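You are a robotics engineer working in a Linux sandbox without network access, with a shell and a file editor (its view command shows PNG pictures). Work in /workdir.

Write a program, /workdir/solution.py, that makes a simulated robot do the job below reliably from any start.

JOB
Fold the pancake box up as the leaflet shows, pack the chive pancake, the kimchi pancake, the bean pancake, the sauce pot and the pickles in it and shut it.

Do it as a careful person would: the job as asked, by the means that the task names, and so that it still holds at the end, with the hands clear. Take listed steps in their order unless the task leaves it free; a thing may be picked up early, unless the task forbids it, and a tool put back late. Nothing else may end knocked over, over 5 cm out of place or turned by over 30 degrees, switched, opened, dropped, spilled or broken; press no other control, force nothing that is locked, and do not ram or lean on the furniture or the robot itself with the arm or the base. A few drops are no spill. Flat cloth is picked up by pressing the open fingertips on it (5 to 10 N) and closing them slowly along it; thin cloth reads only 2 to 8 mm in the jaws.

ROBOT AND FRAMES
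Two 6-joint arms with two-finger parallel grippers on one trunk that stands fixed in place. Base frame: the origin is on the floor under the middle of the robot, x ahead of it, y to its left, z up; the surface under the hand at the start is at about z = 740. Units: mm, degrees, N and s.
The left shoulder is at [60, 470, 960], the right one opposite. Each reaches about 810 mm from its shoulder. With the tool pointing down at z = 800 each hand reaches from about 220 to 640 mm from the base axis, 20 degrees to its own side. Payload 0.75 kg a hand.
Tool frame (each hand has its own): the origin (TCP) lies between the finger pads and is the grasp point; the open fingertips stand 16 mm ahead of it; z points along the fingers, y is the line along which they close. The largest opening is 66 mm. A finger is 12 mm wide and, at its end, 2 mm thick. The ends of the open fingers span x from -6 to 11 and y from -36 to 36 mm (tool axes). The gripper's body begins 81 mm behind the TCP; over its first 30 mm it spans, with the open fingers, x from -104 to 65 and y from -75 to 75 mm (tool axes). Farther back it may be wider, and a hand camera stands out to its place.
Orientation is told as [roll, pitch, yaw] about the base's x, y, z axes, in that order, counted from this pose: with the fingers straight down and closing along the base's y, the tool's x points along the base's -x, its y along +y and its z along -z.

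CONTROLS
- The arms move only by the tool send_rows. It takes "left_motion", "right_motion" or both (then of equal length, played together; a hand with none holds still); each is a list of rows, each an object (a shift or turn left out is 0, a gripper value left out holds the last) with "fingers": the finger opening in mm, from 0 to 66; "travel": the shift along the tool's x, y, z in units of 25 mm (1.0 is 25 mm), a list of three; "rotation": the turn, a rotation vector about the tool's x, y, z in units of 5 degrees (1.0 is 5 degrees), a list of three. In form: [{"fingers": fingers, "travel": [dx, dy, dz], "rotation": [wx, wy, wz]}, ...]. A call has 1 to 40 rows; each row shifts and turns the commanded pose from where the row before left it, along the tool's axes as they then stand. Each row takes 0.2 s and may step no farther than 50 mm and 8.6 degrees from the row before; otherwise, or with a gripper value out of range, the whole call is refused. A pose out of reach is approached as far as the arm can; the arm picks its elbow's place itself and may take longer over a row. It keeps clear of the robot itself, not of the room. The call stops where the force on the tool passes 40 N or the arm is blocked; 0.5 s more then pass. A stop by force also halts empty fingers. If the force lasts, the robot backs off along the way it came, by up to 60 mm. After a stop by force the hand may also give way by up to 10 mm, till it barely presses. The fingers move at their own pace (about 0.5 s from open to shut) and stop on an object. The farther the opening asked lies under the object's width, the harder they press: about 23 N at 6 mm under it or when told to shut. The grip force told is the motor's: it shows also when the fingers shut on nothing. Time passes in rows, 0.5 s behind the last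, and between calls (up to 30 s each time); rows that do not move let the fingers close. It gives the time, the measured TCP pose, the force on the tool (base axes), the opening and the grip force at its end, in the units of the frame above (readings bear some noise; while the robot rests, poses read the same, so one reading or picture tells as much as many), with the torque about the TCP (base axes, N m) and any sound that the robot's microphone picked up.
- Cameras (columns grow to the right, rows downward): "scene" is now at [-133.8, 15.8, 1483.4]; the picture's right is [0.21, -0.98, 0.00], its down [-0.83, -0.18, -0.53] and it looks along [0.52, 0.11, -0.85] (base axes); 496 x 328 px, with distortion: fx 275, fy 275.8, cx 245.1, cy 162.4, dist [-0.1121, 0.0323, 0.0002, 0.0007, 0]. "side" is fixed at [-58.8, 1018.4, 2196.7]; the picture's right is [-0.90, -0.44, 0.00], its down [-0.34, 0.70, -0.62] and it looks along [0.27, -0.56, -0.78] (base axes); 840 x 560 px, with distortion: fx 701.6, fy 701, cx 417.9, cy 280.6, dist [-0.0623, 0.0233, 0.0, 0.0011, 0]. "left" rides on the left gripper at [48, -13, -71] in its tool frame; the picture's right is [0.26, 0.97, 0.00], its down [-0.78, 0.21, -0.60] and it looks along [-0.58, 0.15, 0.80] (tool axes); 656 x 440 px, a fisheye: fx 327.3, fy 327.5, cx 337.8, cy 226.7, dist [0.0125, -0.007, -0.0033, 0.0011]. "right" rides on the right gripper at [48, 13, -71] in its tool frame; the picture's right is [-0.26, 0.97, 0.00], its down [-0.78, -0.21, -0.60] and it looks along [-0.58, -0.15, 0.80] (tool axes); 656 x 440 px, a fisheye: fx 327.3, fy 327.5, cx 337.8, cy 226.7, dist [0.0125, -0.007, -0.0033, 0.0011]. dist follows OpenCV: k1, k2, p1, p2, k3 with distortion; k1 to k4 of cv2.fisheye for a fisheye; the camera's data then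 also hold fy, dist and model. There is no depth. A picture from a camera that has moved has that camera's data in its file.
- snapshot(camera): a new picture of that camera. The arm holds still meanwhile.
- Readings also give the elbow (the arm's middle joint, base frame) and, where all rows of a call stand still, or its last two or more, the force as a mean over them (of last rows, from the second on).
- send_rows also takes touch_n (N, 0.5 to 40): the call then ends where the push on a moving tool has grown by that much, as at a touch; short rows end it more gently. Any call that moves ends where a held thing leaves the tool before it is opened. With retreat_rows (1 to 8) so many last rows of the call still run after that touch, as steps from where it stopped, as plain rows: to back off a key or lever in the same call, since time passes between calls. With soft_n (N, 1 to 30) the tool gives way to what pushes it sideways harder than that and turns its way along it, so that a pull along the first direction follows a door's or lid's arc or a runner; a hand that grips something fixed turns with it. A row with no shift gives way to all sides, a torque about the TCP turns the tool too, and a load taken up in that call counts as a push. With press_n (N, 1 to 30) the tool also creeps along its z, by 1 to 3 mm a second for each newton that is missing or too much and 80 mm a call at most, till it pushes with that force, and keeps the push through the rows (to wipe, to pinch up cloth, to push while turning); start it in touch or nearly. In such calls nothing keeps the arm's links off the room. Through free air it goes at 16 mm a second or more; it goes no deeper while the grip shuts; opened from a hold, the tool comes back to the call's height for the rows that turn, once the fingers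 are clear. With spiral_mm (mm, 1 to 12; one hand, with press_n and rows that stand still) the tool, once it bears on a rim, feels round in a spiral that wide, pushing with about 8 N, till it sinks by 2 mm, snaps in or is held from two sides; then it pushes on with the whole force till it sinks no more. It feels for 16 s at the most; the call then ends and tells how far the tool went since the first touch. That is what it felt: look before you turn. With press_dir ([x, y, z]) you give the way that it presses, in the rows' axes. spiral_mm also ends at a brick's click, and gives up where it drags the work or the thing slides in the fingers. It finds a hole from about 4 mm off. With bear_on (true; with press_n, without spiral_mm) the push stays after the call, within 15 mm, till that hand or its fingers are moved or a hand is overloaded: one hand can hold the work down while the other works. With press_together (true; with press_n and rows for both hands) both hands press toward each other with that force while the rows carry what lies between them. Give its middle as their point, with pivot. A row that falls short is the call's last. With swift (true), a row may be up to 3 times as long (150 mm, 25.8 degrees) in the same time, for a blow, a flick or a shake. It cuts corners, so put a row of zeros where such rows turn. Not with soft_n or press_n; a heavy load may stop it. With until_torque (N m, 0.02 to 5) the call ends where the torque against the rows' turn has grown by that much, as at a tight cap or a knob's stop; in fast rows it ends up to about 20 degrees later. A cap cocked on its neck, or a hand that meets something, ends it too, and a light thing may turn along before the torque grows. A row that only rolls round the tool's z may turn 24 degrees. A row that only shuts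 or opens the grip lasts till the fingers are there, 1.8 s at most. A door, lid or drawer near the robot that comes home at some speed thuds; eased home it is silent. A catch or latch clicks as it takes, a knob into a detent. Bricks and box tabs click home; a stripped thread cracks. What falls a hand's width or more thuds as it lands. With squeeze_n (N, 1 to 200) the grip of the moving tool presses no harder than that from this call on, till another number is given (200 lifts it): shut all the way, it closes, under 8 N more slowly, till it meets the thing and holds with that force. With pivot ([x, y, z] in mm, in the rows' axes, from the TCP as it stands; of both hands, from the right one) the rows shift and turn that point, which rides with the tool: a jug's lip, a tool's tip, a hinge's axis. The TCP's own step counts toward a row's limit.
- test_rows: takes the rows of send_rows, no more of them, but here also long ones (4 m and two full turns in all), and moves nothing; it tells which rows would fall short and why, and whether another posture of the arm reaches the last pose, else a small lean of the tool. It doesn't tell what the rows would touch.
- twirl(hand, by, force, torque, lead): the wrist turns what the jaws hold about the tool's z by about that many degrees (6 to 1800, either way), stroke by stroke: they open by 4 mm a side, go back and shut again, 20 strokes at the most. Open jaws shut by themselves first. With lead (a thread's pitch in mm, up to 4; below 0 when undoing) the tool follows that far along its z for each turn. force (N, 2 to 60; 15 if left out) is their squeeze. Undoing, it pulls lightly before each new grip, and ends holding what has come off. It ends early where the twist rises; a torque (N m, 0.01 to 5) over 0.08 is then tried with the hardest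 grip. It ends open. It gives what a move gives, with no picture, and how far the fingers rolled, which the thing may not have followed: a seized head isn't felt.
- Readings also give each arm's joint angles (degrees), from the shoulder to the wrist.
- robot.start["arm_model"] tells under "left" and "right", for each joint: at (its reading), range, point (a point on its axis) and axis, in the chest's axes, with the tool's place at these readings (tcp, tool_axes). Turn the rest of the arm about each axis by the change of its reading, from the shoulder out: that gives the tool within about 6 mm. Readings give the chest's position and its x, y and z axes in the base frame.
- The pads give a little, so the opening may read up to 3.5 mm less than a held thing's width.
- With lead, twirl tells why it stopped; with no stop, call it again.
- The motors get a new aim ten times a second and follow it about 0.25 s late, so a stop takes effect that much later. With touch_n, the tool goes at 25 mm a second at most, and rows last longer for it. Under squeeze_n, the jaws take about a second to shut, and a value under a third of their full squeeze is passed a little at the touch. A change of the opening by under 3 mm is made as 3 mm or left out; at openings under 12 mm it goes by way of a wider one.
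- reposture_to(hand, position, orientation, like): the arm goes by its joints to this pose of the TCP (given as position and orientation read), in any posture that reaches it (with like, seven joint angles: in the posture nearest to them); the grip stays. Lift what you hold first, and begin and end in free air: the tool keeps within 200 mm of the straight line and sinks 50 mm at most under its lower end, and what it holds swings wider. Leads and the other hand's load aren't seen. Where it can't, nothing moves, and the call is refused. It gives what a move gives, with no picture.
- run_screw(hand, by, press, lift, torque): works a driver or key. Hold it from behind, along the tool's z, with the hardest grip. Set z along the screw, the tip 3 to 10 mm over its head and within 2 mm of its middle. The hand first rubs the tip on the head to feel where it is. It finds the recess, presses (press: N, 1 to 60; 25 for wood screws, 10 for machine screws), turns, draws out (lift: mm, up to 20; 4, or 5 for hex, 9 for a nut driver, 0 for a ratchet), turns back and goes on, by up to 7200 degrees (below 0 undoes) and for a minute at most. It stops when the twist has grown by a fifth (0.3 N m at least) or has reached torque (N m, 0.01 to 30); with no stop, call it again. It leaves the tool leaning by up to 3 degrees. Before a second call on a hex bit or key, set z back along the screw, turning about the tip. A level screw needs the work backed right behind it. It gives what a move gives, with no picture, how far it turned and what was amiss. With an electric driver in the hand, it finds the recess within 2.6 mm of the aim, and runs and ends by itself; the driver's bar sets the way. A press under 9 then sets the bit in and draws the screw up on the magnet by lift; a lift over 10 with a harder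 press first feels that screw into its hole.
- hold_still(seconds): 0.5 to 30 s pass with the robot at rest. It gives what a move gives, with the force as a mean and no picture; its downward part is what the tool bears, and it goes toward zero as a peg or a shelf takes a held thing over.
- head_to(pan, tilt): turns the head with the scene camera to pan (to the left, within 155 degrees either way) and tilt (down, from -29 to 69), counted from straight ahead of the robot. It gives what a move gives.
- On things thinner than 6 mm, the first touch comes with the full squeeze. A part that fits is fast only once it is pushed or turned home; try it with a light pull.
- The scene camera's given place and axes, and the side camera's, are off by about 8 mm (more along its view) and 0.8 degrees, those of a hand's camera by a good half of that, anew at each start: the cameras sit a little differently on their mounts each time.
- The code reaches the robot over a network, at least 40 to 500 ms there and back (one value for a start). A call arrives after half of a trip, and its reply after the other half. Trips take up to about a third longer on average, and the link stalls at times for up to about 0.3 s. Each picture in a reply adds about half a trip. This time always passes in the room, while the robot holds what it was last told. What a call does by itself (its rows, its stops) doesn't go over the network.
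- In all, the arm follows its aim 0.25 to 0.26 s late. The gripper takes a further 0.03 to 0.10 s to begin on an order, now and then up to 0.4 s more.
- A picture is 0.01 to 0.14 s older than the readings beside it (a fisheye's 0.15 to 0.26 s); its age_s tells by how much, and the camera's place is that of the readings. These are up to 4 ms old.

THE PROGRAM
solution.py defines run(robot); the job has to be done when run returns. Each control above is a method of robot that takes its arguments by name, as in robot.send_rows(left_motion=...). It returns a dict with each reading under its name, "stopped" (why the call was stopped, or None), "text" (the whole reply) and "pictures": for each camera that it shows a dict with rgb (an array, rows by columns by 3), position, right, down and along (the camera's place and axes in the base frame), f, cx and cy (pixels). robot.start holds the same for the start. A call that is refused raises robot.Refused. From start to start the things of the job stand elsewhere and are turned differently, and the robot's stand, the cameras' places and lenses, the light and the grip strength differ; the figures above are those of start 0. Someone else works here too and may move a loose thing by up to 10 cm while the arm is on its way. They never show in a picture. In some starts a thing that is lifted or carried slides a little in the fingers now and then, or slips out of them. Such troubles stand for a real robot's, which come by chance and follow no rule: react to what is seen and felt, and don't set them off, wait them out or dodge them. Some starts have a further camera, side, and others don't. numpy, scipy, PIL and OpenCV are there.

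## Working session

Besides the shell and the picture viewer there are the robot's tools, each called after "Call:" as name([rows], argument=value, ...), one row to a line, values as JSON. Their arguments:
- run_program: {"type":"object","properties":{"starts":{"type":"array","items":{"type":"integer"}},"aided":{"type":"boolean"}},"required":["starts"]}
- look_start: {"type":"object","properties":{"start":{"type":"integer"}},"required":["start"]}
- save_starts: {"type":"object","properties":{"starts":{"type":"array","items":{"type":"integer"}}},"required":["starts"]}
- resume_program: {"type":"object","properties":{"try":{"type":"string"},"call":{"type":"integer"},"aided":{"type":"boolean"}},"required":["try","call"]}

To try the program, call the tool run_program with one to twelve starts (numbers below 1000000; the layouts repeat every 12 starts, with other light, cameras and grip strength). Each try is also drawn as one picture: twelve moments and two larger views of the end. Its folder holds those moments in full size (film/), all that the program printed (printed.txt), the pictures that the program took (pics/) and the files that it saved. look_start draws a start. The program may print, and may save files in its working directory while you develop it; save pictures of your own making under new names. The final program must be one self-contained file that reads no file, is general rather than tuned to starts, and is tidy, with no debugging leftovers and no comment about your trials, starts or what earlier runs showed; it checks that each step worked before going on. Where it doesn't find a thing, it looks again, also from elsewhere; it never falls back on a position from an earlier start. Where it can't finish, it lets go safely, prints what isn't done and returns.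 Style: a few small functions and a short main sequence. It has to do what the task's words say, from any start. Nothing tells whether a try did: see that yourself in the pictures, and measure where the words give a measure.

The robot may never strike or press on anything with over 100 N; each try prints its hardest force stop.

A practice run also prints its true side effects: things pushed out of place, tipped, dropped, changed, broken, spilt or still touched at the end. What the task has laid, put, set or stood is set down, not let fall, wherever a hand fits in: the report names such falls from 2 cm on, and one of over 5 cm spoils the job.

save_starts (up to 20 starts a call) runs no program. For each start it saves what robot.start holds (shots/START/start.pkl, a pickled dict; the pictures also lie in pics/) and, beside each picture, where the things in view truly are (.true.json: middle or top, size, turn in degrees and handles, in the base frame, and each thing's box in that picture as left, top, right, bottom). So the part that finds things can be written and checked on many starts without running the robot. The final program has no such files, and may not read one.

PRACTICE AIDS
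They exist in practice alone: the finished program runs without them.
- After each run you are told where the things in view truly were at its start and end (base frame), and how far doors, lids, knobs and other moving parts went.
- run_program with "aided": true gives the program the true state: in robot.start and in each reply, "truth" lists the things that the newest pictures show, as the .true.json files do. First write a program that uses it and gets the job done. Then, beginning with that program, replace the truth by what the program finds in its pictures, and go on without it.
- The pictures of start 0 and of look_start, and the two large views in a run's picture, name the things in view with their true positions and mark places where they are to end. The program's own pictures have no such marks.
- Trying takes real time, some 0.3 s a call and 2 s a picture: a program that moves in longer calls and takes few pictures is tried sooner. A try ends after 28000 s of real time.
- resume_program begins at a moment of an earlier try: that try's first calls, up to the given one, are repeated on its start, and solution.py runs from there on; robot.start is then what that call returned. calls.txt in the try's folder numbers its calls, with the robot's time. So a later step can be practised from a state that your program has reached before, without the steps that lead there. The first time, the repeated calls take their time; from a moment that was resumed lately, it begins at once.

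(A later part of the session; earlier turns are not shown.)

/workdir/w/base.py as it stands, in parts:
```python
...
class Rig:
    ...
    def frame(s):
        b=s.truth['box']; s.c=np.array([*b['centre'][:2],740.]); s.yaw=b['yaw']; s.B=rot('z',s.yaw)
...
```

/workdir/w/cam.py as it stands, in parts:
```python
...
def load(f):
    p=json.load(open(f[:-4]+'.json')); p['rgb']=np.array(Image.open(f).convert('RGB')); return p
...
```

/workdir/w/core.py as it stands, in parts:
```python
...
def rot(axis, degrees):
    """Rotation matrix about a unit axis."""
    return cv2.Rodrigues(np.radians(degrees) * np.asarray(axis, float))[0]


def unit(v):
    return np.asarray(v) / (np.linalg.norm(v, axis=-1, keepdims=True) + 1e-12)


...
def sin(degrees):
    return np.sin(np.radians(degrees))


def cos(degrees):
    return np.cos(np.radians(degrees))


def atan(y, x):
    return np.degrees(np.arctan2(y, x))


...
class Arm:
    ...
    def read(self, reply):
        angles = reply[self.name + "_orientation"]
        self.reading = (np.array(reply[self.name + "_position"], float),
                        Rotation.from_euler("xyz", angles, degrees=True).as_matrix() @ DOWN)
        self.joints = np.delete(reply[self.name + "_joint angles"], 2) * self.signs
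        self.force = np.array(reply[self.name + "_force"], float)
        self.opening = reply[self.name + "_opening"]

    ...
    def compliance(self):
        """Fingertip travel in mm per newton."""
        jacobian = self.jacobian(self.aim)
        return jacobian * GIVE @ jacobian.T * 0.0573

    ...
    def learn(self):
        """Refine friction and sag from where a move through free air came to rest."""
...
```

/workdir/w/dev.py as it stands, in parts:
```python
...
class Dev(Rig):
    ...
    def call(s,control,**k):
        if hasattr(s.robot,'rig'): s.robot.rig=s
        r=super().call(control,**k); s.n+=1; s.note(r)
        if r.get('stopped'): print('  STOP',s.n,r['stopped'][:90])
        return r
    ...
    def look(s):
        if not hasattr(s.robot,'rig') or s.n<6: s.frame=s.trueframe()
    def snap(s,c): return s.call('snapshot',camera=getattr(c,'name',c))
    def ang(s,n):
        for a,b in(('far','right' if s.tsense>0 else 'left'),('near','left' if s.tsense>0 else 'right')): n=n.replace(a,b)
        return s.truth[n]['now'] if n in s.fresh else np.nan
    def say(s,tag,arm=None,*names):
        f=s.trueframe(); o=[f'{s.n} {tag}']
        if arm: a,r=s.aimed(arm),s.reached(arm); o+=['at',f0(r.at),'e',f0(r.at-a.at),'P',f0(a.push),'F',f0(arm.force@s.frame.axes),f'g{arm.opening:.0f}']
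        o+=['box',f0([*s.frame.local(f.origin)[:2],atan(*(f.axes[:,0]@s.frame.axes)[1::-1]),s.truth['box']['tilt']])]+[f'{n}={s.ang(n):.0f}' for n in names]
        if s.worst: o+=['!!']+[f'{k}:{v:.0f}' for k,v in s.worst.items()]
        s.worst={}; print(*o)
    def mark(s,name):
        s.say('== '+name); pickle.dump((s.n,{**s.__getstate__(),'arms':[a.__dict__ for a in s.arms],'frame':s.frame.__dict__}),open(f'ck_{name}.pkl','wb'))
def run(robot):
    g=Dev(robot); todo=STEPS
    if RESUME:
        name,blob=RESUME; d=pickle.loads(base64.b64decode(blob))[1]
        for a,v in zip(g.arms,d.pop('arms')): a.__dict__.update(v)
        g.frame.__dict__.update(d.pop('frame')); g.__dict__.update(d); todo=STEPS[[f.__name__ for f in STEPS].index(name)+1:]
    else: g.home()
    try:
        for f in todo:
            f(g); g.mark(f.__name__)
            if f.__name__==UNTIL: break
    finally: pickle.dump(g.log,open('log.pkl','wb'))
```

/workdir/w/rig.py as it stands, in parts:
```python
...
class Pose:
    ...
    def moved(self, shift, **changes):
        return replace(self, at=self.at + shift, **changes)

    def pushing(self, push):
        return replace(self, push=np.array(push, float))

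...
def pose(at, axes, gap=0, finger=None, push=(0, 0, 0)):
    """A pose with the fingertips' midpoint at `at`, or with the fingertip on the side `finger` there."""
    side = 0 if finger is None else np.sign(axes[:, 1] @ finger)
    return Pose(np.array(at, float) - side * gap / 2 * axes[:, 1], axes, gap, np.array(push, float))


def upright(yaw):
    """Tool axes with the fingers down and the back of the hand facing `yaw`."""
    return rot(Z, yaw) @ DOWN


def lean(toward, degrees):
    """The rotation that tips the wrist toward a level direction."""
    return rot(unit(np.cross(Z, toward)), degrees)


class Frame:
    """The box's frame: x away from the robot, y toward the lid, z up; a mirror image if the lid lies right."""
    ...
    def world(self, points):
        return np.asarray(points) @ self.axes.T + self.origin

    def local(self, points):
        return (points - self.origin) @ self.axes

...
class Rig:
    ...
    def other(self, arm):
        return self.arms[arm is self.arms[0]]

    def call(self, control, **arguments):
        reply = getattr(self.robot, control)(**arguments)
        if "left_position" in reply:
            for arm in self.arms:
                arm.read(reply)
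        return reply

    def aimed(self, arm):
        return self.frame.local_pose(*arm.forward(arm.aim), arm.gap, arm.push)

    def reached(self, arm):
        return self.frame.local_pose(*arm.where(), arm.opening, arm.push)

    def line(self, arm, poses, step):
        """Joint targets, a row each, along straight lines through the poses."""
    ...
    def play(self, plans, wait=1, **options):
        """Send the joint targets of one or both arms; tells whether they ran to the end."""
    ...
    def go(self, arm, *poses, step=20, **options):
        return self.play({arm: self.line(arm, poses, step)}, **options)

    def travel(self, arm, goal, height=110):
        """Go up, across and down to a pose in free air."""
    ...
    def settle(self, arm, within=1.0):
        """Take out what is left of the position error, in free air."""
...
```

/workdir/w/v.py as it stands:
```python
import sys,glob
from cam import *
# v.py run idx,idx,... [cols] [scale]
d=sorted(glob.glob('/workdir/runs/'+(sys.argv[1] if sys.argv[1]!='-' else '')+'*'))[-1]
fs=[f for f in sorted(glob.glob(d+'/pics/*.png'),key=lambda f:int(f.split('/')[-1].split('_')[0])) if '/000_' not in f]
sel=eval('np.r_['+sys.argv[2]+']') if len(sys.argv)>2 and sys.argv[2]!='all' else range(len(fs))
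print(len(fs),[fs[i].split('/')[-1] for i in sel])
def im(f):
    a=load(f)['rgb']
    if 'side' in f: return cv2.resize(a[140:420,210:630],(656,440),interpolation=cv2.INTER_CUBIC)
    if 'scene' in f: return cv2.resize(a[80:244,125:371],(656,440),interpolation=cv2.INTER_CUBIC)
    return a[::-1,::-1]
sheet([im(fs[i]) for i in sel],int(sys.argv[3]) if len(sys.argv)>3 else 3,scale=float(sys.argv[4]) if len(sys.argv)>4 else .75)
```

Call:
run_program(starts=[7], aided=true)

```text
start 7: the program ran to its end; ended at 134 s after 47 calls; force stops 0; side effects: jeon box is still touched; picture: runs/017_start7/film.png
truly, at the start (base frame, mm): pancake box middle [477.0, -37.0, 741.0], turned 20.0 degrees; chive pancake middle [349.0, 373.0, 748.0], turned -29.0 degrees; pancake box inside top [476.0, -35.0, 743.0], turned 20.0 degrees; kimchi pancake middle [580.0, 500.0, 748.0], turned -153.0 degrees; bean pancake middle [636.0, 223.0, 748.0], turned -170.0 degrees; sauce pot middle [712.0, -292.0, 752.0], turned 151.0 degrees; pickles middle [528.0, -303.0, 752.0], turned 162.0 degrees; pancake box lid flap middle [356.0, 289.0, 741.0], turned to 0.0 degrees (shut 90.0, open 0.0); pancake box lid middle [395.0, 185.0, 741.0], turned to 0.0 degrees (shut 90.0, open 0.0); pancake box right lid wing middle [502.0, 228.0, 741.0], turned to 0.0 degrees (shut 90.0, open 0.0); pancake box left lid wing middle [285.0, 148.0, 741.0], turned to 0.0 degrees (shut 90.0, open 0.0); pancake box back wall middle [435.0, 77.0, 741.0], turned to -0.0 degrees (shut 90.0, open 0.0); pancake box left side middle [359.0, -80.0, 741.0], turned to 0.0 degrees (shut 90.0, open 0.0); pancake box right back ear middle [553.0, 120.0, 741.0], turned to 0.0 degrees (shut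 90.0, open 0.0); pancake box left back ear middle [317.0, 32.0, 741.0], turned to 0.0 degrees (shut 90.0, open 0.0); pancake box left front ear middle [401.0, -195.0, 741.0], turned to -0.0 degrees (shut 90.0, open 0.0)
truly, at the end (base frame, mm): pancake box middle [479.0, -37.0, 741.0], turned 18.0 degrees; chive pancake middle [349.0, 373.0, 748.0], turned -29.0 degrees; pancake box inside top [479.0, -35.0, 743.0], turned 18.0 degrees; kimchi pancake middle [580.0, 500.0, 748.0], turned -153.0 degrees; bean pancake middle [636.0, 223.0, 748.0], turned -170.0 degrees; sauce pot middle [712.0, -292.0, 752.0], turned 151.0 degrees; pickles middle [528.0, -303.0, 752.0], turned 162.0 degrees; pancake box left back ear middle [333.0, 36.0, 767.0], turned to -39.2 degrees (shut 90.0, open 0.0); pancake box front wall middle [517.0, -152.0, 742.0], turned to 0.0 degrees (shut 90.0, open 0.0); pancake box left side middle [385.0, -68.0, 766.0], turned to 94.9 degrees (shut 90.0, open 0.0); pancake box wall top middle [525.0, -178.0, 742.0], turned to -0.0 degrees (shut 90.0, open 0.0); pancake box back wall middle [442.0, 78.0, 742.0], turned to 0.0 degrees (shut 90.0, open 0.0); pancake box inner wall middle [533.0, -203.0, 742.0], turned to -0.0 degrees (shut 90.0, open 0.0); pancake box left front ear middle [402.0, -183.0, 767.0], turned to -42.1 degrees (shut 90.0, open 0.0); pancake box right side middle [599.0, 2.0, 742.0], turned to 0.0 degrees (shut 90.0, open 0.0); pancake box right front ear middle [636.0, -114.0, 742.0], turned to 0.0 degrees (shut 90.0, open 0.0)
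truly, parts that move: pancake box lid flap turns from 90 (shut) to 0 (open) degrees: 0 at the start, 0 to 0 on the way, 0 at the end; pancake box lid turns from 90 (shut) to 0 (open) degrees: 0 at the start, 0 to 0 on the way, 0 at the end; pancake box right lid wing turns from 90 (shut) to 0 (open) degrees: 0 at the start, 0 to 0 on the way, 0 at the end; pancake box left lid wing turns from 90 (shut) to 0 (open) degrees: 0 at the start, 0 to 0 on the way, 0 at the end; pancake box back wall turns from 90 (shut) to 0 (open) degrees: -0 at the start, -0 to -0 on the way, 0 at the end; pancake box left side turns from 90 (shut) to 0 (open) degrees: 0 at the start, 0 to 160.4 on the way, 94.9 at the end; pancake box right back ear turns from 90 (shut) to 0 (open) degrees: 0 at the start, 0 to 0 on the way, 0 at the end; pancake box left back ear turns from 90 (shut) to 0 (open) degrees: 0 at the start, -70.8 to 0 on the way, -39.2 at the end
ox 0,0,0,0 nearside=0
20 up dz 46.0,2.4 h 0,1,1 at -115,67,12 e 2,2,-4 P 7,0,1 F -5,-7,-7 g66 box 0,0,0,0 nearside=3
21 dn dz 49.4,-0.1 h 0,0,1 at -118,66,10 e 2,1,0 P 0,0,-2 F 0,-2,3 g66 box 0,0,0,0 nearside=1
22 in dz 44.7,0.6 h 0,0,1 at -115,67,16 e 2,2,1 P 10,0,0 F -9,-1,5 g66 box 1,0,-1,0 nearside=1
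23 lift15 dz 40.9,8.8 h -1,-1,1 at -113,69,25 e 3,4,-3 P 10,0,4 F -7,-8,-9 g66 box 2,-1,-2,0 nearside=11
24 lift30 dz 36.8,19.3 h -1,-1,1 at -109,70,35 e 3,5,-4 P 10,0,5 F -8,-2,-8 g66 box 2,0,-2,0 nearside=24
25 lift45 dz 27.7,32.0 h -1,-1,1 at -100,69,48 e 4,4,-1 P 10,0,4 F -8,2,-5 g66 box 2,0,-2,0 nearside=45
26 rel dz 48.5,3.2 h 0,-1,1 at -120,68,19 e 1,3,1 P 0,0,0 F 0,0,3 g66 box 2,0,-2,0 nearside=15 !! Bplat:43
27 arc120 dz -12.9,33.8 h 0,-1,1 at -58,66,49 e -4,1,1 P 6,0,-3 F -5,7,6 g66 box 2,0,-2,0 nearside=105
28   f7.7 dz -15.9,33.5 h -1,-1,0 at -56,66,49 e -1,1,1 P 7,0,-4 F -6,6,5 g66 box 2,0,-2,0 nearside=108
29   rel dz 30.3,18.9 h -1,-1,1 at -102,69,34 e 1,4,-1 P 0,0,0 F 0,1,2 g66 box 2,0,-2,0 nearside=56
30 arc120.1 dz -23.2,32.8 h -1,-1,1 at -48,67,48 e 6,2,0 P 7,0,-4 F -4,7,6 g66 box 2,0,-2,0 nearside=119
30   f7.7 dz -23.2,32.8 h -1,-1,1 at -48,67,48 e 6,2,0 P 7,0,-4 F -4,7,6 g66 box 2,0,-2,0 nearside=119
31   held dz -23.2,32.8 h -1,-1,1 at -48,67,48 e 6,2,0 P 7,0,-4 F -4,4,4 g66 box 2,0,-2,0 nearside=120
32   rel dz 30.8,19.6 h -1,-1,1 at -102,68,35 e 0,3,0 P 0,0,0 F 0,-2,3 g66 box 2,0,-2,0 nearside=71
33 arc140 dz -30.2,26.5 h 0,-1,1 at -41,67,42 e 4,2,1 P 5,0,-6 F -3,3,6 g66 box 2,0,-2,0 nearside=134
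33   f7.7 dz -30.2,26.5 h 0,-1,1 at -41,67,42 e 4,2,1 P 5,0,-6 F -3,3,6 g66 box 2,0,-2,0 nearside=134
34   rel dz 26.0,26.0 h 0,-1,1 at -97,67,41 e 0,2,0 P 0,0,0 F 0,-1,2 g66 box 2,0,-2,0 nearside=75
35 arc160 dz -33.8,21.7 h -1,0,1 at -38,67,37 e 0,2,7 P 3,0,-7 F -6,16,20 g65 box 2,0,-2,0 nearside=144
38   f12.5 dz -37.9,15.4 h -1,0,1 at -34,67,31 e 4,2,1 P 4,0,-12 F -1,-2,13 g65 box 2,0,-2,0 nearside=157
39   rel dz 18.5,30.2 h -1,0,1 at -90,68,45 e 0,3,-1 P 0,0,0 F -1,1,2 g66 box 2,0,-2,0 nearside=89
40 arc172 dz -38.5,13.5 h 0,0,1 at -33,70,29 e 3,5,6 P 2,0,-12 F -5,16,26 g65 box 2,0,-2,0 nearside=160
44   f20.5 dz -37.9,13.3 h 0,-2,1 at -33,70,29 e 3,5,5 P 3,0,-20 F -4,13,33 g65 box 2,-1,-2,0 nearside=160
45   rel dz 16.0,28.7 h 0,-1,1 at -87,70,44 e -1,5,-4 P 0,0,0 F 1,-4,-3 g66 box 2,-1,-2,0 nearside=95
46 wait dz 16.0,28.7 h 0,-1,1 at -87,70,44 e -1,5,-4 P 0,0,0 F 0,-4,-3 g66 box 2,-1,-2,0 nearside=95
47 == near_side box 2,-1,-2,0
```

```bash
cd /workdir/w
cat > lg.py <<'E'
import pickle,sys,glob
L=pickle.load(open(sorted(glob.glob(f'/workdir/runs/{sys.argv[1].strip("-")}*'))[-1]+'/log.pkl','rb'))
last=None
for r in L:
    d={t['name'].replace('pancake box ','').replace(' ',''):t.get('now') for t in r.get('truth',[])}
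    v=[d.get(n) for n in sys.argv[2:]]
    if v!=last: print(r['n'],r.get('t'),*v,end=' | ')
    last=v
E
python3 lg.py 017 leftside leftbackear leftfrontear; python3 v.py 017 all 2 1
```

```text
0 0.0 0.0 0.0 -0.0 | 2 3.1 0.0 None -0.0 | 5 6.8 None None -0.0 | 6 8.2 None 0.0 -0.0 | 7 9.8 None None -0.0 | 9 16.6 0.0 None -0.0 | 10 18.4 0.0 0.0 -0.0 | 20 35.1 3.2 0.0 0.0 | 21 37.0 1.2 0.0 0.0 | 22 39.2 1.4 0.0 0.0 | 23 41.2 11.0 0.0 0.0 | 24 43.3 24.5 0.0 0.0 | 25 45.3 44.8 0.0 0.0 | 26 47.9 15.4 0.0 0.0 | 27 54.0 105.0 0.0 0.0 | 28 55.0 107.6 0.0 0.0 | 29 58.9 56.4 0.0 0.0 | 30 63.0 119.4 0.0 0.0 | 31 78.6 119.8 0.0 0.0 | 32 82.5 70.7 0.0 0.0 | 33 86.6 134.5 -0.5 -0.5 | 34 92.0 75.4 -0.9 -0.9 | 35 95.9 143.8 -18.3 -18.3 | 36 96.9 147.9 -30.7 -30.7 | 37 97.9 151.4 -44.8 -44.8 | 38 98.9 157.4 -66.2 -66.2 | 39 104.4 88.6 -32.2 -32.2 | 40 108.3 160.1 -70.8 -75.3 | 41 109.3 160.1 -70.7 -75.6 | 42 110.3 160.2 -70.6 -76.3 | 43 111.3 160.3 -70.5 -76.6 | 44 112.4 160.4 -70.4 -77.1 | 45 117.9 94.9 -39.2 -42.1 | 3 ['004_scene.png', '020_right.png', '063_right.png']
```

View /workdir/w/a.png

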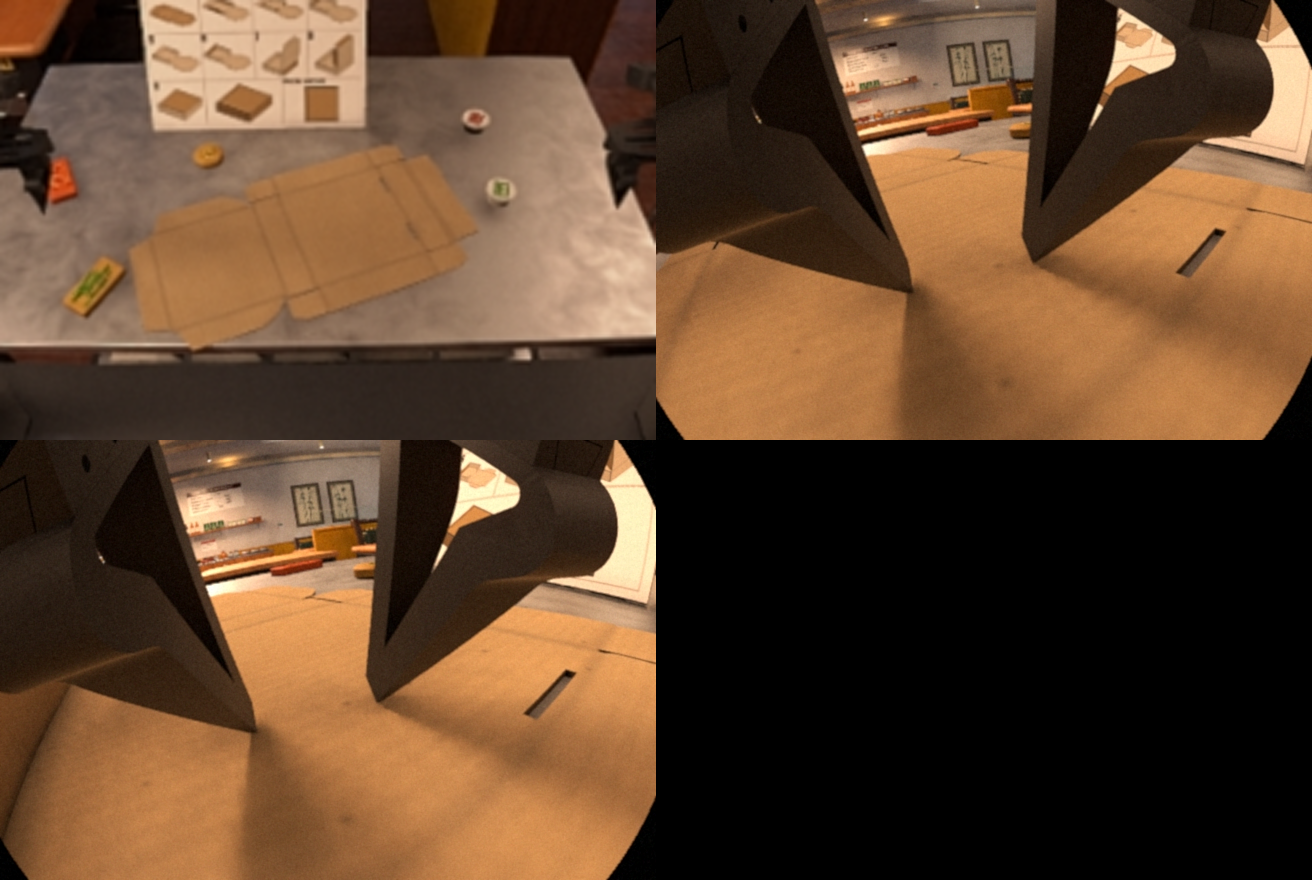

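```bash
cd /workdir/w; cat > s2.py <<'E'


def hold(g, arm, at, slant=35, gap=36, force=18, yaw=None):
    if yaw is None: yaw = -90 if arm is g.back else 90
    axes = lean(-rot(Z, yaw) @ X, slant) @ upright(yaw)
    p = pose([*at, 4 + 5 * sin(slant)], axes, gap)
    g.travel(arm, p.moved(10 * Z))
    g.go(arm, p, p.pushing(-force * Z), step=5)


def slide(g, arm, shift):
    p = g.aimed(arm); d = unit(shift)
    g.go(arm, p.pushing(4 * d - 10 * Z), p.moved(shift).pushing(4 * d - 10 * Z), p.moved(shift), step=8)
    g.say('slid', arm)
    g.frame = Frame(g.frame.world(shift), g.frame.axes[:, 1]); g.look()


def park(g, arm):
    s = 1 if arm is g.back else -1
    g.travel(arm, pose([-20, s * 200, 130], lean(s * Y, 15) @ upright(-s * 60), 66))


def warm(g):
    for z, x in ((150, 0), (220, -40), (130, 10), (200, 30)):
        g.play({a: g.line(a, [pose([x - 40, s * 250, z], upright(0), 66)], 30) for a, s in ((g.back, 1), (g.front, -1))})
        for a in g.arms: a.learn()


def work(g, arm, *poses, step=3, **options):
    holder = g.other(arm); plan = g.line(arm, poses, step)
    return g.play({arm: plan, holder: [(holder.aim, holder.gap, holder.push * Z - .6 * t[2] * [1, 1, 0]) for t in plan]}, **options)


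def insist(g, arm, most):
    for i in range(4):
        p = g.aimed(arm); t = unit(p.push); w = g.frame.axes @ t
        lag = (p.at - g.reached(arm).at) @ t
        more = min(lag / (w @ arm.compliance() @ w), most / 4, most - p.push @ t)
        if lag < 1 or more < .05: break
        work(g, arm, p.pushing(p.push + more * t))


def pry(g, arm, hinge, out, length, axes, force, push, upto, *names):
    low = 1.2 + 5 * abs(axes[2, 0])
    def fing(d, z, slope, f=(0, 0)):
        return pose(hinge + out * d + (z + low) * Z, lean(out, slope) @ axes, 66, out, -f[0] * out + f[1] * Z)
    r = length - 1
    g.travel(arm, fing(length + 8, 10, 12)); g.settle(arm)
    work(g, arm, fing(length + 8, 0, 12, (0, -3)), fing(length, 0, 12, (.6 * push, -1)), fing(length, 7, 12, (.7 * push, 1)), step=2); g.say('up', arm, *names)
    work(g, arm, fing(length, 0, 12, (0, -2)), fing(length + 3, 0, 12, (0, -2)), fing(r, 0, 12, (.8 * push, -1)), fing(r, 0, 22, (push, 0))); g.say('in', arm, *names)
    work(g, arm, *[fing(r * cos(b), r * sin(b), 22, (push, force * min(b / 20, 1) * (1 - b / 90))) for b in range(5, upto + 1, 5)], step=5, wait=5); g.say('lift', arm, *names)
    work(g, arm, *[fing(r * cos(b), r * sin(b), 22, f) for b, f in ((upto * .67, (push / 2, force / 4)), (upto / 3, (0, 0)))], fing(length + 6, 3, 22), step=5); g.say('rel', arm, *names)
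    g.look()
    return fing


def side(g, arm, s, slant, name):
    sy = 1 if arm is g.back else -1
    fing = pry(g, arm, np.array([s * 101.5, sy * 65, 0]), s * X, 48.2, lean(sy * Y, slant) @ upright(-90 * sy), 7, 10, 45, name)
    def arc(a, f):
        e = np.array([48.2 * cos(a) + .5 * sin(a), 1.5 + 48.2 * sin(a) - .5 * cos(a)]); b = max(a, 62)
        d, z = e - 13 * np.array([cos(b), sin(b)]); r = np.interp(a, [30, 70], [.7, 0]) * f
        return fing(d, max(z, 1), 22, (f * sin(a) + r * cos(a), f * cos(a) - r * sin(a)))
    work(g, arm, arc(18, 0), *[arc(a, 6.5 * min(1, (a - 18) / 25)) for a in np.linspace(22, 138, 14)], step=6); g.say('arc', arm, name)
    insist(g, arm, 10); g.say('ins', arm, name)
    g.call('hold_still', seconds=30 if s > 0 else 8); g.say('held', arm, name)
    work(g, arm, *[arc(a, 6.5 * max(0, (a - 82) / 56)) for a in np.linspace(130, 65, 8)], step=6); g.say('rel', arm, name)
    park(g, arm)


def near_side(g):
    hold(g, g.back, (0, 40))
    g.snap('scene')
    side(g, g.front, -1, 20, 'nearside')


def far_side(g):
    park(g, g.back)
    hold(g, g.front, (0, -40), 40)
    slide(g, g.front, -50 * X); g.snap('scene')
    side(g, g.back, 1, 35, 'farside')


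def poking(g, arm, at, reach=540):
    away = g.frame.local(arm.shoulder) - at; away[2] = 0
    slant = np.degrees(np.arcsin(np.clip((np.linalg.norm(away) - reach) / 216, .15, .7)))
    return lean(away, slant) @ upright(atan(-away[1], -away[0]))


def ear(g, arm, s, name, tilt=82):
    sy = 1 if arm is g.back else -1
    up = np.array([s * cos(tilt), 0, sin(tilt)]); inward = np.array([-s * sin(tilt), 0, cos(tilt)])
    root = np.array([s * 101.5, sy * 93.3, 1.5]) + 46 * up
    axes = poking(g, arm, root)
    shaft = -axes[:, 2] * 18 / (-axes[:, 2] @ up)
    def arc(a, f):
        r = sy * Y * cos(a) + inward * sin(a); n = inward * cos(a) - sy * Y * sin(a)
        clear = max(9, 4 - shaft @ n)
        return pose(root + 36 * r - clear * n - shaft + (shaft @ r) * r / 2, axes, 0, push=f * n)
    g.travel(arm, arc(-25, 0), 75)
    work(g, arm, *[arc(a, 1.6 * np.clip(a / 25, 0, 1)) for a in np.linspace(-10, 145, 14)], step=9); g.say('arc', arm, name)
    insist(g, arm, 4); g.call('hold_still', seconds=8); g.say('held', arm, name)
    work(g, arm, *[arc(a, 1.6 * max(0, (a - 85) / 60)) for a in np.linspace(135, 70, 6)], step=9); g.say('rel', arm, name, name[:-7 if sy > 0 else -8] + 'side')


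def back_ears(g):
    g.snap('scene')
    ear(g, g.back, 1, 'farbackear'); ear(g, g.back, -1, 'nearbackear'); park(g, g.back)


def front_ears(g):
    park(g, g.front); g.snap(g.front); g.look()
    hold(g, g.back, (0, 30), 45, 24)
    ear(g, g.front, 1, 'farfrontear'); ear(g, g.front, -1, 'nearfrontear'); park(g, g.front); g.snap(g.front)


def front_up(g):
    arm = g.front; N = ('frontwall', 'walltop', 'innerwall')
    g.look()
    pry(g, arm, np.array([0, -96.5, 0]), -Y, 100.5, upright(0), 3.3, 6, 40, *N)


def front_over(g):
    arm = g.front; N = ('frontwall', 'walltop', 'innerwall', 'nearfrontear', 'farfrontear')
    axes = lean(-X, 10) @ upright(0)
    def arc(a, f):
        b = max(a, 55); e = np.array([0, -96.5 - 99 * cos(a) + 12 * cos(b), 1.5 + 99 * sin(a) - 12 * sin(b)])
        n = np.array([0, sin(a), cos(a)]); r = np.array([0, cos(a), -sin(a)]) * np.interp(a, [30, 70], [.7, 0])
        return pose(e - 3 * Y, lean(-Y, np.interp(a, [60, 95], [15, 0])) @ axes, np.interp(a, [40, 95], [0, 30]), Y, f * (n + r))
    def over(a, f):
        n = np.array([0, cos(a), -sin(a)]); e = np.array([0, -96.5 + 6.5 * sin(a / 2), 49.7 + 6.5 * cos(a / 2)]) + 33 * np.array([0, sin(a), cos(a)]) - 2 * n
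        return pose(e + Z, axes, np.interp(a, [20, 70], [30, 46]) if a < 90 else e[1] + np.interp(a, [90, 130], [104, 99]), Y, f * n * np.interp(a, [110, 160], [1, 0]))
    g.travel(arm, arc(12, 0).moved(-8 * Y), 60)
    work(g, arm, *[arc(a, 3.3 * np.clip((a - 15) / 25, 0, 1)) for a in np.linspace(15, 98, 12)], step=8); g.say('up', arm, *N); g.snap('side')
    for a in (50, 80, 110, 140, 170):
        work(g, arm, *[over(b, 7) for b in (a - 20, a - 10, a)], step=5); g.say(f'over{a}', arm, *N)
        if a in (80, 140): g.snap(g.back)
    work(g, arm, pose([0, -93.3, 18], axes, 0), wait=5); g.say('shut', arm, *N); g.snap(g.back)
    work(g, arm, pose([0, -93.3, 18], axes, 50), wait=5); g.say('open', arm, *N)
    park(g, arm); g.say('off', arm, *N); g.snap(g.back); g.snap(g.front)


STEPS = [warm, near_side, far_side, back_ears, front_ears, front_up, front_over]
E
python3 mk.py s2.py dry=7 | grep -E '!!|==|REF' | sed 's/ e 0,0,0.*box/ /'
```

```text
8 == warm box 0,0,0,0
23 == near_side box 0,0,0,0
41 == far_side box 50,0,0,0
51 arc at -80,67,33  50,0,0,0 nearbackear=0 !! Bplat:20 hands:20
53 rel at -76,112,33  50,0,0,0 nearbackear=0 nearside=0 !! hands:20
55 == back_ears box 50,0,0,0
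75 == front_ears box 50,0,0,0
81 == front_up box 50,0,0,0
100 == front_over box 50,0,0,0
```

```bash
cd /workdir/w; sed -i 's/    axes = poking(g, arm, root)/    axes = poking(g, arm, root) if s > 0 else lean(X, 8) @ lean(sy * Y, 15) @ upright(-10 * sy)/' s2.py; python3 mk.py s2.py dry=7 | grep -E '!!|REF' | sed 's/ e 0,0,0.*box/ /'
```

```text
51 arc at -81,66,33  50,0,0,0 nearbackear=0 !! Bplat:28
```

Call:
run_program(starts=[7], aided=true)

```text
start 7: the program ran to its end; ended at 317 s after 109 calls; force stops 0; side effects: jeon box is still touched; picture: runs/018_start7/film.png
truly, at the start (base frame, mm): pancake box middle [477.0, -37.0, 741.0], turned 20.0 degrees; chive pancake middle [349.0, 373.0, 748.0], turned -29.0 degrees; pancake box inside top [476.0, -35.0, 743.0], turned 20.0 degrees; kimchi pancake middle [580.0, 500.0, 748.0], turned -153.0 degrees; bean pancake middle [636.0, 223.0, 748.0], turned -170.0 degrees; sauce pot middle [712.0, -292.0, 752.0], turned 151.0 degrees; pickles middle [528.0, -303.0, 752.0], turned 162.0 degrees; pancake box lid flap middle [356.0, 289.0, 741.0], turned to 0.0 degrees (shut 90.0, open 0.0); pancake box lid middle [395.0, 185.0, 741.0], turned to 0.0 degrees (shut 90.0, open 0.0); pancake box right lid wing middle [502.0, 228.0, 741.0], turned to 0.0 degrees (shut 90.0, open 0.0); pancake box left lid wing middle [285.0, 148.0, 741.0], turned to 0.0 degrees (shut 90.0, open 0.0); pancake box back wall middle [435.0, 77.0, 741.0], turned to -0.0 degrees (shut 90.0, open 0.0); pancake box left side middle [359.0, -80.0, 741.0], turned to 0.0 degrees (shut 90.0, open 0.0); pancake box right back ear middle [553.0, 120.0, 741.0], turned to 0.0 degrees (shut 90.0, open 0.0); pancake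 box left back ear middle [317.0, 32.0, 741.0], turned to 0.0 degrees (shut 90.0, open 0.0); pancake box left front ear middle [401.0, -195.0, 741.0], turned to -0.0 degrees (shut 90.0, open 0.0)
truly, at the end (base frame, mm): pancake box middle [443.0, -55.0, 741.0], turned 18.0 degrees; chive pancake middle [349.0, 373.0, 748.0], turned -29.0 degrees; pancake box inside top [443.0, -54.0, 743.0], turned 18.0 degrees; kimchi pancake middle [580.0, 500.0, 748.0], turned -153.0 degrees; bean pancake middle [636.0, 223.0, 748.0], turned -170.0 degrees; sauce pot middle [712.0, -292.0, 752.0], turned 151.0 degrees; pickles middle [528.0, -303.0, 752.0], turned 162.0 degrees; pancake box back wall middle [406.0, 59.0, 741.0], turned to 0.0 degrees (shut 90.0, open 0.0); pancake box left side middle [324.0, -95.0, 742.0], turned to 0.0 degrees (shut 90.0, open 0.0); pancake box left back ear middle [287.0, 20.0, 742.0], turned to 0.0 degrees (shut 90.0, open 0.0); pancake box right side middle [563.0, -16.0, 742.0], turned to 0.0 degrees (shut 90.0, open 0.0); pancake box inner wall middle [498.0, -222.0, 742.0], turned to 0.0 degrees (shut 90.0, open 0.0); pancake box wall top middle [489.0, -196.0, 742.0], turned to -0.2 degrees (shut 90.0, open 0.0); pancake box right back ear middle [525.0, 98.0, 742.0], turned to 0.0 degrees (shut 90.0, open 0.0); pancake box front wall middle [481.0, -170.0, 742.0], turned to 0.1 degrees (shut 90.0, open 0.0); pancake box left front ear middle [362.0, -211.0, 742.0], turned to 0.0 degrees (shut 90.0, open 0.0)
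truly, parts that move: pancake box lid flap turns from 90 (shut) to 0 (open) degrees: 0 at the start, 0 to 0 on the way, 0 at the end; pancake box lid turns from 90 (shut) to 0 (open) degrees: 0 at the start, 0 to 0 on the way, 0 at the end; pancake box right lid wing turns from 90 (shut) to 0 (open) degrees: 0 at the start, 0 to 0 on the way, 0 at the end; pancake box left lid wing turns from 90 (shut) to 0 (open) degrees: 0 at the start, 0 to 0 on the way, 0 at the end; pancake box back wall turns from 90 (shut) to 0 (open) degrees: -0 at the start, -0 to -0 on the way, 0 at the end; pancake box left side turns from 90 (shut) to 0 (open) degrees: 0 at the start, 0 to 4.8 on the way, 0 at the end; pancake box right back ear turns from 90 (shut) to 0 (open) degrees: 0 at the start, 0 to 0 on the way, 0 at the end; pancake box left back ear turns from 90 (shut) to 0 (open) degrees: 0 at the start, 0 to 0 on the way, 0 at the end
57 arc at -86,64,34 e -4,-2,1 P -1,-1,0 F -1,9,0 g0 box 11,-4,-2,0 nearbackear=0 !! Bplat:28
58 held at -86,64,34 e -4,-2,1 P -1,-1,0 F -2,9,1 g0 box 11,-4,-2,0 nearbackear=0
59 rel at -75,110,33 e 2,0,0 P 0,0,0 F 2,-8,-4 g0 box 11,-4,-2,0 nearbackear=0 nearside=0
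61 == back_ears box 11,-4,-2,0
70 arc at 83,-64,35 e 0,4,2 P 1,1,0 F -8,-4,1 g0 box 12,-5,-2,0 farfrontear=0
71 held at 83,-64,35 e 0,4,2 P 1,1,0 F -9,-3,2 g0 box 12,-5,-2,0 farfrontear=0
72 rel at 80,-110,33 e 0,3,0 P 0,0,0 F -9,-2,2 g0 box 12,-5,-2,0 farfrontear=0 farside=0
76 arc at -85,-60,33 e -4,5,0 P -1,1,0 F 9,3,-4 g0 box 12,-5,-2,0 nearfrontear=0
77 held at -85,-60,33 e -4,5,0 P -1,1,0 F 9,2,-3 g0 box 12,-6,-2,0 nearfrontear=0
78 rel at -78,-109,35 e -1,1,2 P 0,0,0 F 8,2,-4 g0 box 12,-6,-2,0 nearfrontear=0 nearside=0
81 == front_ears box 12,-6,-2,0
87 up at -1,-171,14 e -1,-6,-1 P 0,4,1 F -2,-5,-5 g66 box 12,-6,-2,0 frontwall=3 walltop=1 innerwall=1
88 in at 0,-173,13 e 0,-8,0 P 0,6,0 F 0,-6,2 g66 box 12,-5,-2,0 frontwall=0 walltop=0 innerwall=-0
89 lift at -2,-122,82 e -2,20,5 P 0,6,2 F 1,0,-5 g66 box 12,-6,-2,0 frontwall=1 walltop=-0 innerwall=0
90 rel at 0,-171,17 e 0,1,0 P 0,0,0 F 1,0,3 g66 box 12,-6,-2,0 frontwall=0 walltop=-0 innerwall=0
90 == front_up box 12,-6,-2,0
94 up at -3,-92,89 e -3,11,1 P 0,3,0 F -7,-4,0 g31 box 12,-6,-2,0 frontwall=0 walltop=-0 innerwall=0 nearfrontear=0 farfrontear=nan
96 over50 at -9,-75,73 e -9,14,-7 P 0,4,-5 F -7,-2,1 g38 box 12,-6,-2,0 frontwall=0 walltop=-0 innerwall=0 nearfrontear=0 farfrontear=nan
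97 over80 at -5,-77,58 e -5,6,-6 P 0,1,-7 F 0,0,2 g47 box 12,-7,-2,0 frontwall=0 walltop=-0 innerwall=0 nearfrontear=0 farfrontear=nan
99 over110 at -5,-86,37 e -5,-6,-8 P 0,-2,-7 F 1,1,2 g41 box 12,-7,-2,0 frontwall=0 walltop=-0 innerwall=0 nearfrontear=0 farfrontear=0
100 over140 at -2,-90,26 e -2,-7,-3 P 0,-2,-2 F 1,2,2 g31 box 12,-7,-2,0 frontwall=0 walltop=-0 innerwall=0 nearfrontear=0 farfrontear=0
102 over170 at -2,-90,20 e -2,1,0 P 0,0,0 F 2,1,3 g17 box 12,-6,-2,0 frontwall=0 walltop=-0 innerwall=0 nearfrontear=0 farfrontear=0
103 shut at -2,-91,19 e -2,2,1 P 0,0,0 F 1,1,2 g0 box 12,-6,-2,0 frontwall=0 walltop=-0 innerwall=0 nearfrontear=0 farfrontear=0
105 open at -1,-92,19 e -1,1,1 P 0,0,0 F 0,0,2 g50 box 12,-5,-2,0 frontwall=0 walltop=-0 innerwall=0 nearfrontear=0 farfrontear=0
107 off at -22,-198,131 e -2,2,1 P 0,0,0 F 4,0,-2 g66 box 12,-5,-2,0 frontwall=0 walltop=-0 innerwall=0 nearfrontear=0 farfrontear=nan
109 == front_over box 12,-5,-2,0
```

```bash
cd /workdir/w; sed -i "s/hasattr(s.robot,'rig')/(type(s.robot).__name__=='Mock')/g" dev.py; head -22 ../runs/018*/printed.txt
```

```text
8 == warm box 0,0,0,0
18 up at -115,-64,14 e 3,1,-2 P 7,0,1 F -3,1,-7 g66 box 0,1,0,0 nearside=5
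19 in at -116,-63,16 e 2,2,1 P 10,0,0 F 0,3,-6 g66 box 0,1,1,0 nearside=1
20 lift at -87,-69,61 e 18,-4,13 P 10,0,4 F 0,0,-5 g66 box 0,1,1,0 nearside=0
21 rel at -125,-65,18 e 0,0,0 P 0,0,0 F 2,1,2 g66 box 0,1,1,0 nearside=0
22 arc at -43,-67,37 e 2,-2,-3 P 4,0,-5 F -7,-2,3 g66 box 0,1,1,0 nearside=0
22 ins at -43,-67,37 e 2,-2,-3 P 4,0,-5 F -7,-2,3 g66 box 0,1,1,0 nearside=0
23 held at -43,-67,37 e 2,-2,-3 P 4,0,-5 F -6,-2,2 g66 box 0,1,1,0 nearside=0
24 rel at -87,-65,48 e -1,0,-1 P 0,0,0 F 8,1,-4 g66 box 0,1,1,0 nearside=0
26 == near_side box 0,1,1,0
32 slid at -51,-46,6 e -1,-6,-1 P 0,0,-18 F 5,0,12 g36 box -39,-4,-2,0
39 up at 90,56,15 e -28,-9,-3 P -7,0,1 F 5,-9,-5 g66 box 11,-4,-2,0 farside=-0
40 in at 96,56,19 e -22,-9,3 P -10,0,0 F -3,8,6 g66 box 11,-4,-2,0 farside=-0
41 lift at 68,50,52 e -36,-15,2 P -10,0,4 F 8,-11,-4 g66 box 11,-4,-2,0 farside=-0
42 rel at 125,64,19 e 0,-1,0 P 0,0,0 F -8,9,4 g66 box 11,-4,-2,0 farside=-0
43 arc at 28,66,32 e -17,1,-10 P -4,0,-5 F 5,-7,-4 g66 box 11,-4,-2,0 farside=-0
43 ins at 28,66,32 e -17,1,-10 P -4,0,-5 F 5,-7,-4 g66 box 11,-4,-2,0 farside=-0
44 held at 28,67,32 e -17,2,-10 P -4,0,-5 F 5,-7,-2 g66 box 11,-4,-2,0 farside=0
45 rel at 87,66,47 e 1,1,-3 P 0,0,0 F -6,8,3 g66 box 11,-4,-2,0 farside=0
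47 == far_side box 11,-4,-2,0
51 arc at 87,67,34 e 5,1,2 P 1,-1,0 F -5,10,1 g0 box 11,-4,-2,0 farbackear=0
52 held at 87,67,34 e 5,1,2 P 1,-1,0 F -5,10,1 g0 box 11,-4,-2,0 farbackear=0
```

```bash
cd /workdir/w; python3 - <<'E'
s=open('s2.py').read()
s=s.replace("""    hold(g, g.back, (0, 40))
    g.snap('scene')
    side(g, g.front, -1, 20, 'nearside')""","""    hold(g, g.front, (0, -40), 40)
    g.snap('scene')
    side(g, g.back, -1, 20, 'nearside')""").replace("""    park(g, g.back)
    hold(g, g.front, (0, -40), 40)
    slide(g, g.front, -50 * X)""","""    slide(g, g.front, -55 * X)""")
s=s.replace("    g.look()\n    return fing","    g.look(); g.need(names[0], 8)\n    return fing")
s=s.replace("g.say('rel', arm, name)\n","g.say('rel', arm, name); g.need(name, 60)\n")
open('s2.py','w').write(s)
s=open('dev.py').read()
s=s.replace("    def mark(s,name):","""    def need(s,n,v):
        if s.ang(n)<v and type(s.robot).__name__!='Mock': raise StopIteration
    def mark(s,name):""").replace("    finally: pickle","    except StopIteration: print('ABORT')\n    finally: pickle")
open('dev.py','w').write(s)
E
python3 mk.py s2.py dry=7 | grep -E '!!|REF' | sed 's/ e 0,0,0.*box/ /'
```

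```text
18 rel at -125,65,18  0,0,0,0 nearside=0 !! Bplat:39
19 arc at -45,65,41  0,0,0,0 nearside=0 !! Bplat:44
46 arc at -81,66,33  55,0,0,0 nearbackear=0 !! Bplat:24
```

Call:
run_program(starts=[7], aided=true)

```text
start 7: the program ran to its end; ended at 43 s after 21 calls; force stops 0; side effects: jeon box is still touched; picture: runs/019_start7/film.png
truly, at the start (base frame, mm): pancake box middle [477.0, -37.0, 741.0], turned 20.0 degrees; chive pancake middle [349.0, 373.0, 748.0], turned -29.0 degrees; pancake box inside top [476.0, -35.0, 743.0], turned 20.0 degrees; kimchi pancake middle [580.0, 500.0, 748.0], turned -153.0 degrees; bean pancake middle [636.0, 223.0, 748.0], turned -170.0 degrees; sauce pot middle [712.0, -292.0, 752.0], turned 151.0 degrees; pickles middle [528.0, -303.0, 752.0], turned 162.0 degrees; pancake box lid flap middle [356.0, 289.0, 741.0], turned to 0.0 degrees (shut 90.0, open 0.0); pancake box lid middle [395.0, 185.0, 741.0], turned to 0.0 degrees (shut 90.0, open 0.0); pancake box right lid wing middle [502.0, 228.0, 741.0], turned to 0.0 degrees (shut 90.0, open 0.0); pancake box left lid wing middle [285.0, 148.0, 741.0], turned to 0.0 degrees (shut 90.0, open 0.0); pancake box back wall middle [435.0, 77.0, 741.0], turned to -0.0 degrees (shut 90.0, open 0.0); pancake box left side middle [359.0, -80.0, 741.0], turned to 0.0 degrees (shut 90.0, open 0.0); pancake box right back ear middle [553.0, 120.0, 741.0], turned to 0.0 degrees (shut 90.0, open 0.0); pancake box left back ear middle [317.0, 32.0, 741.0], turned to 0.0 degrees (shut 90.0, open 0.0); pancake box left front ear middle [401.0, -195.0, 741.0], turned to -0.0 degrees (shut 90.0, open 0.0)
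truly, at the end (base frame, mm): pancake box middle [479.0, -36.0, 741.0], turned 18.0 degrees; chive pancake middle [349.0, 373.0, 748.0], turned -29.0 degrees; pancake box inside top [478.0, -35.0, 743.0], turned 18.0 degrees; kimchi pancake middle [580.0, 500.0, 748.0], turned -153.0 degrees; bean pancake middle [636.0, 223.0, 748.0], turned -170.0 degrees; sauce pot middle [712.0, -292.0, 752.0], turned 151.0 degrees; pickles middle [528.0, -303.0, 752.0], turned 162.0 degrees; pancake box left back ear middle [322.0, 38.0, 742.0], turned to 0.0 degrees (shut 90.0, open 0.0); pancake box front wall middle [517.0, -151.0, 742.0], turned to 0.1 degrees (shut 90.0, open 0.0); pancake box left side middle [360.0, -76.0, 741.0], turned to -0.0 degrees (shut 90.0, open 0.0); pancake box wall top middle [526.0, -177.0, 742.0], turned to -0.0 degrees (shut 90.0, open 0.0); pancake box inner wall middle [534.0, -202.0, 742.0], turned to -0.0 degrees (shut 90.0, open 0.0); pancake box right side middle [598.0, 3.0, 742.0], turned to 0.0 degrees (shut 90.0, open 0.0); pancake box left front ear middle [399.0, -192.0, 742.0], turned to 0.0 degrees (shut 90.0, open 0.0); pancake box right front ear middle [637.0, -113.0, 742.0], turned to 0.0 degrees (shut 90.0, open 0.0); pancake box back wall middle [441.0, 78.0, 741.0], turned to 0.0 degrees (shut 90.0, open 0.0)
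truly, parts that move: pancake box lid flap turns from 90 (shut) to 0 (open) degrees: 0 at the start, 0 to 0 on the way, 0 at the end; pancake box lid turns from 90 (shut) to 0 (open) degrees: 0 at the start, 0 to 0 on the way, 0 at the end; pancake box right lid wing turns from 90 (shut) to 0 (open) degrees: 0 at the start, 0 to 0 on the way, 0 at the end; pancake box left lid wing turns from 90 (shut) to 0 (open) degrees: 0 at the start, 0 to 0 on the way, 0 at the end; pancake box back wall turns from 90 (shut) to 0 (open) degrees: -0 at the start, -0 to -0 on the way, 0 at the end; pancake box left side turns from 90 (shut) to 0 (open) degrees: 0 at the start, 0 to 3.3 on the way, -0 at the end; pancake box right back ear turns from 90 (shut) to 0 (open) degrees: 0 at the start, 0 to 0 on the way, 0 at the end; pancake box left back ear turns from 90 (shut) to 0 (open) degrees: 0 at the start, 0 to 0 on the way, 0 at the end
8 == warm box 0,0,0,0
18 up at -116,67,13 e 2,2,-4 P 7,0,1 F -5,-3,-7 g66 box 0,0,0,0 nearside=3
19 in at -115,67,15 e 3,2,0 P 10,0,0 F -8,-2,5 g66 box 1,0,-1,0 nearside=0
20 lift at -68,70,55 e 36,5,6 P 10,0,4 F 0,-2,-5 g66 box 2,0,-2,0 nearside=-0
21 rel at -124,68,18 e 1,3,-1 P 0,0,0 F 0,0,3 g66 box 2,0,-2,0 nearside=-0
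ABORT
```

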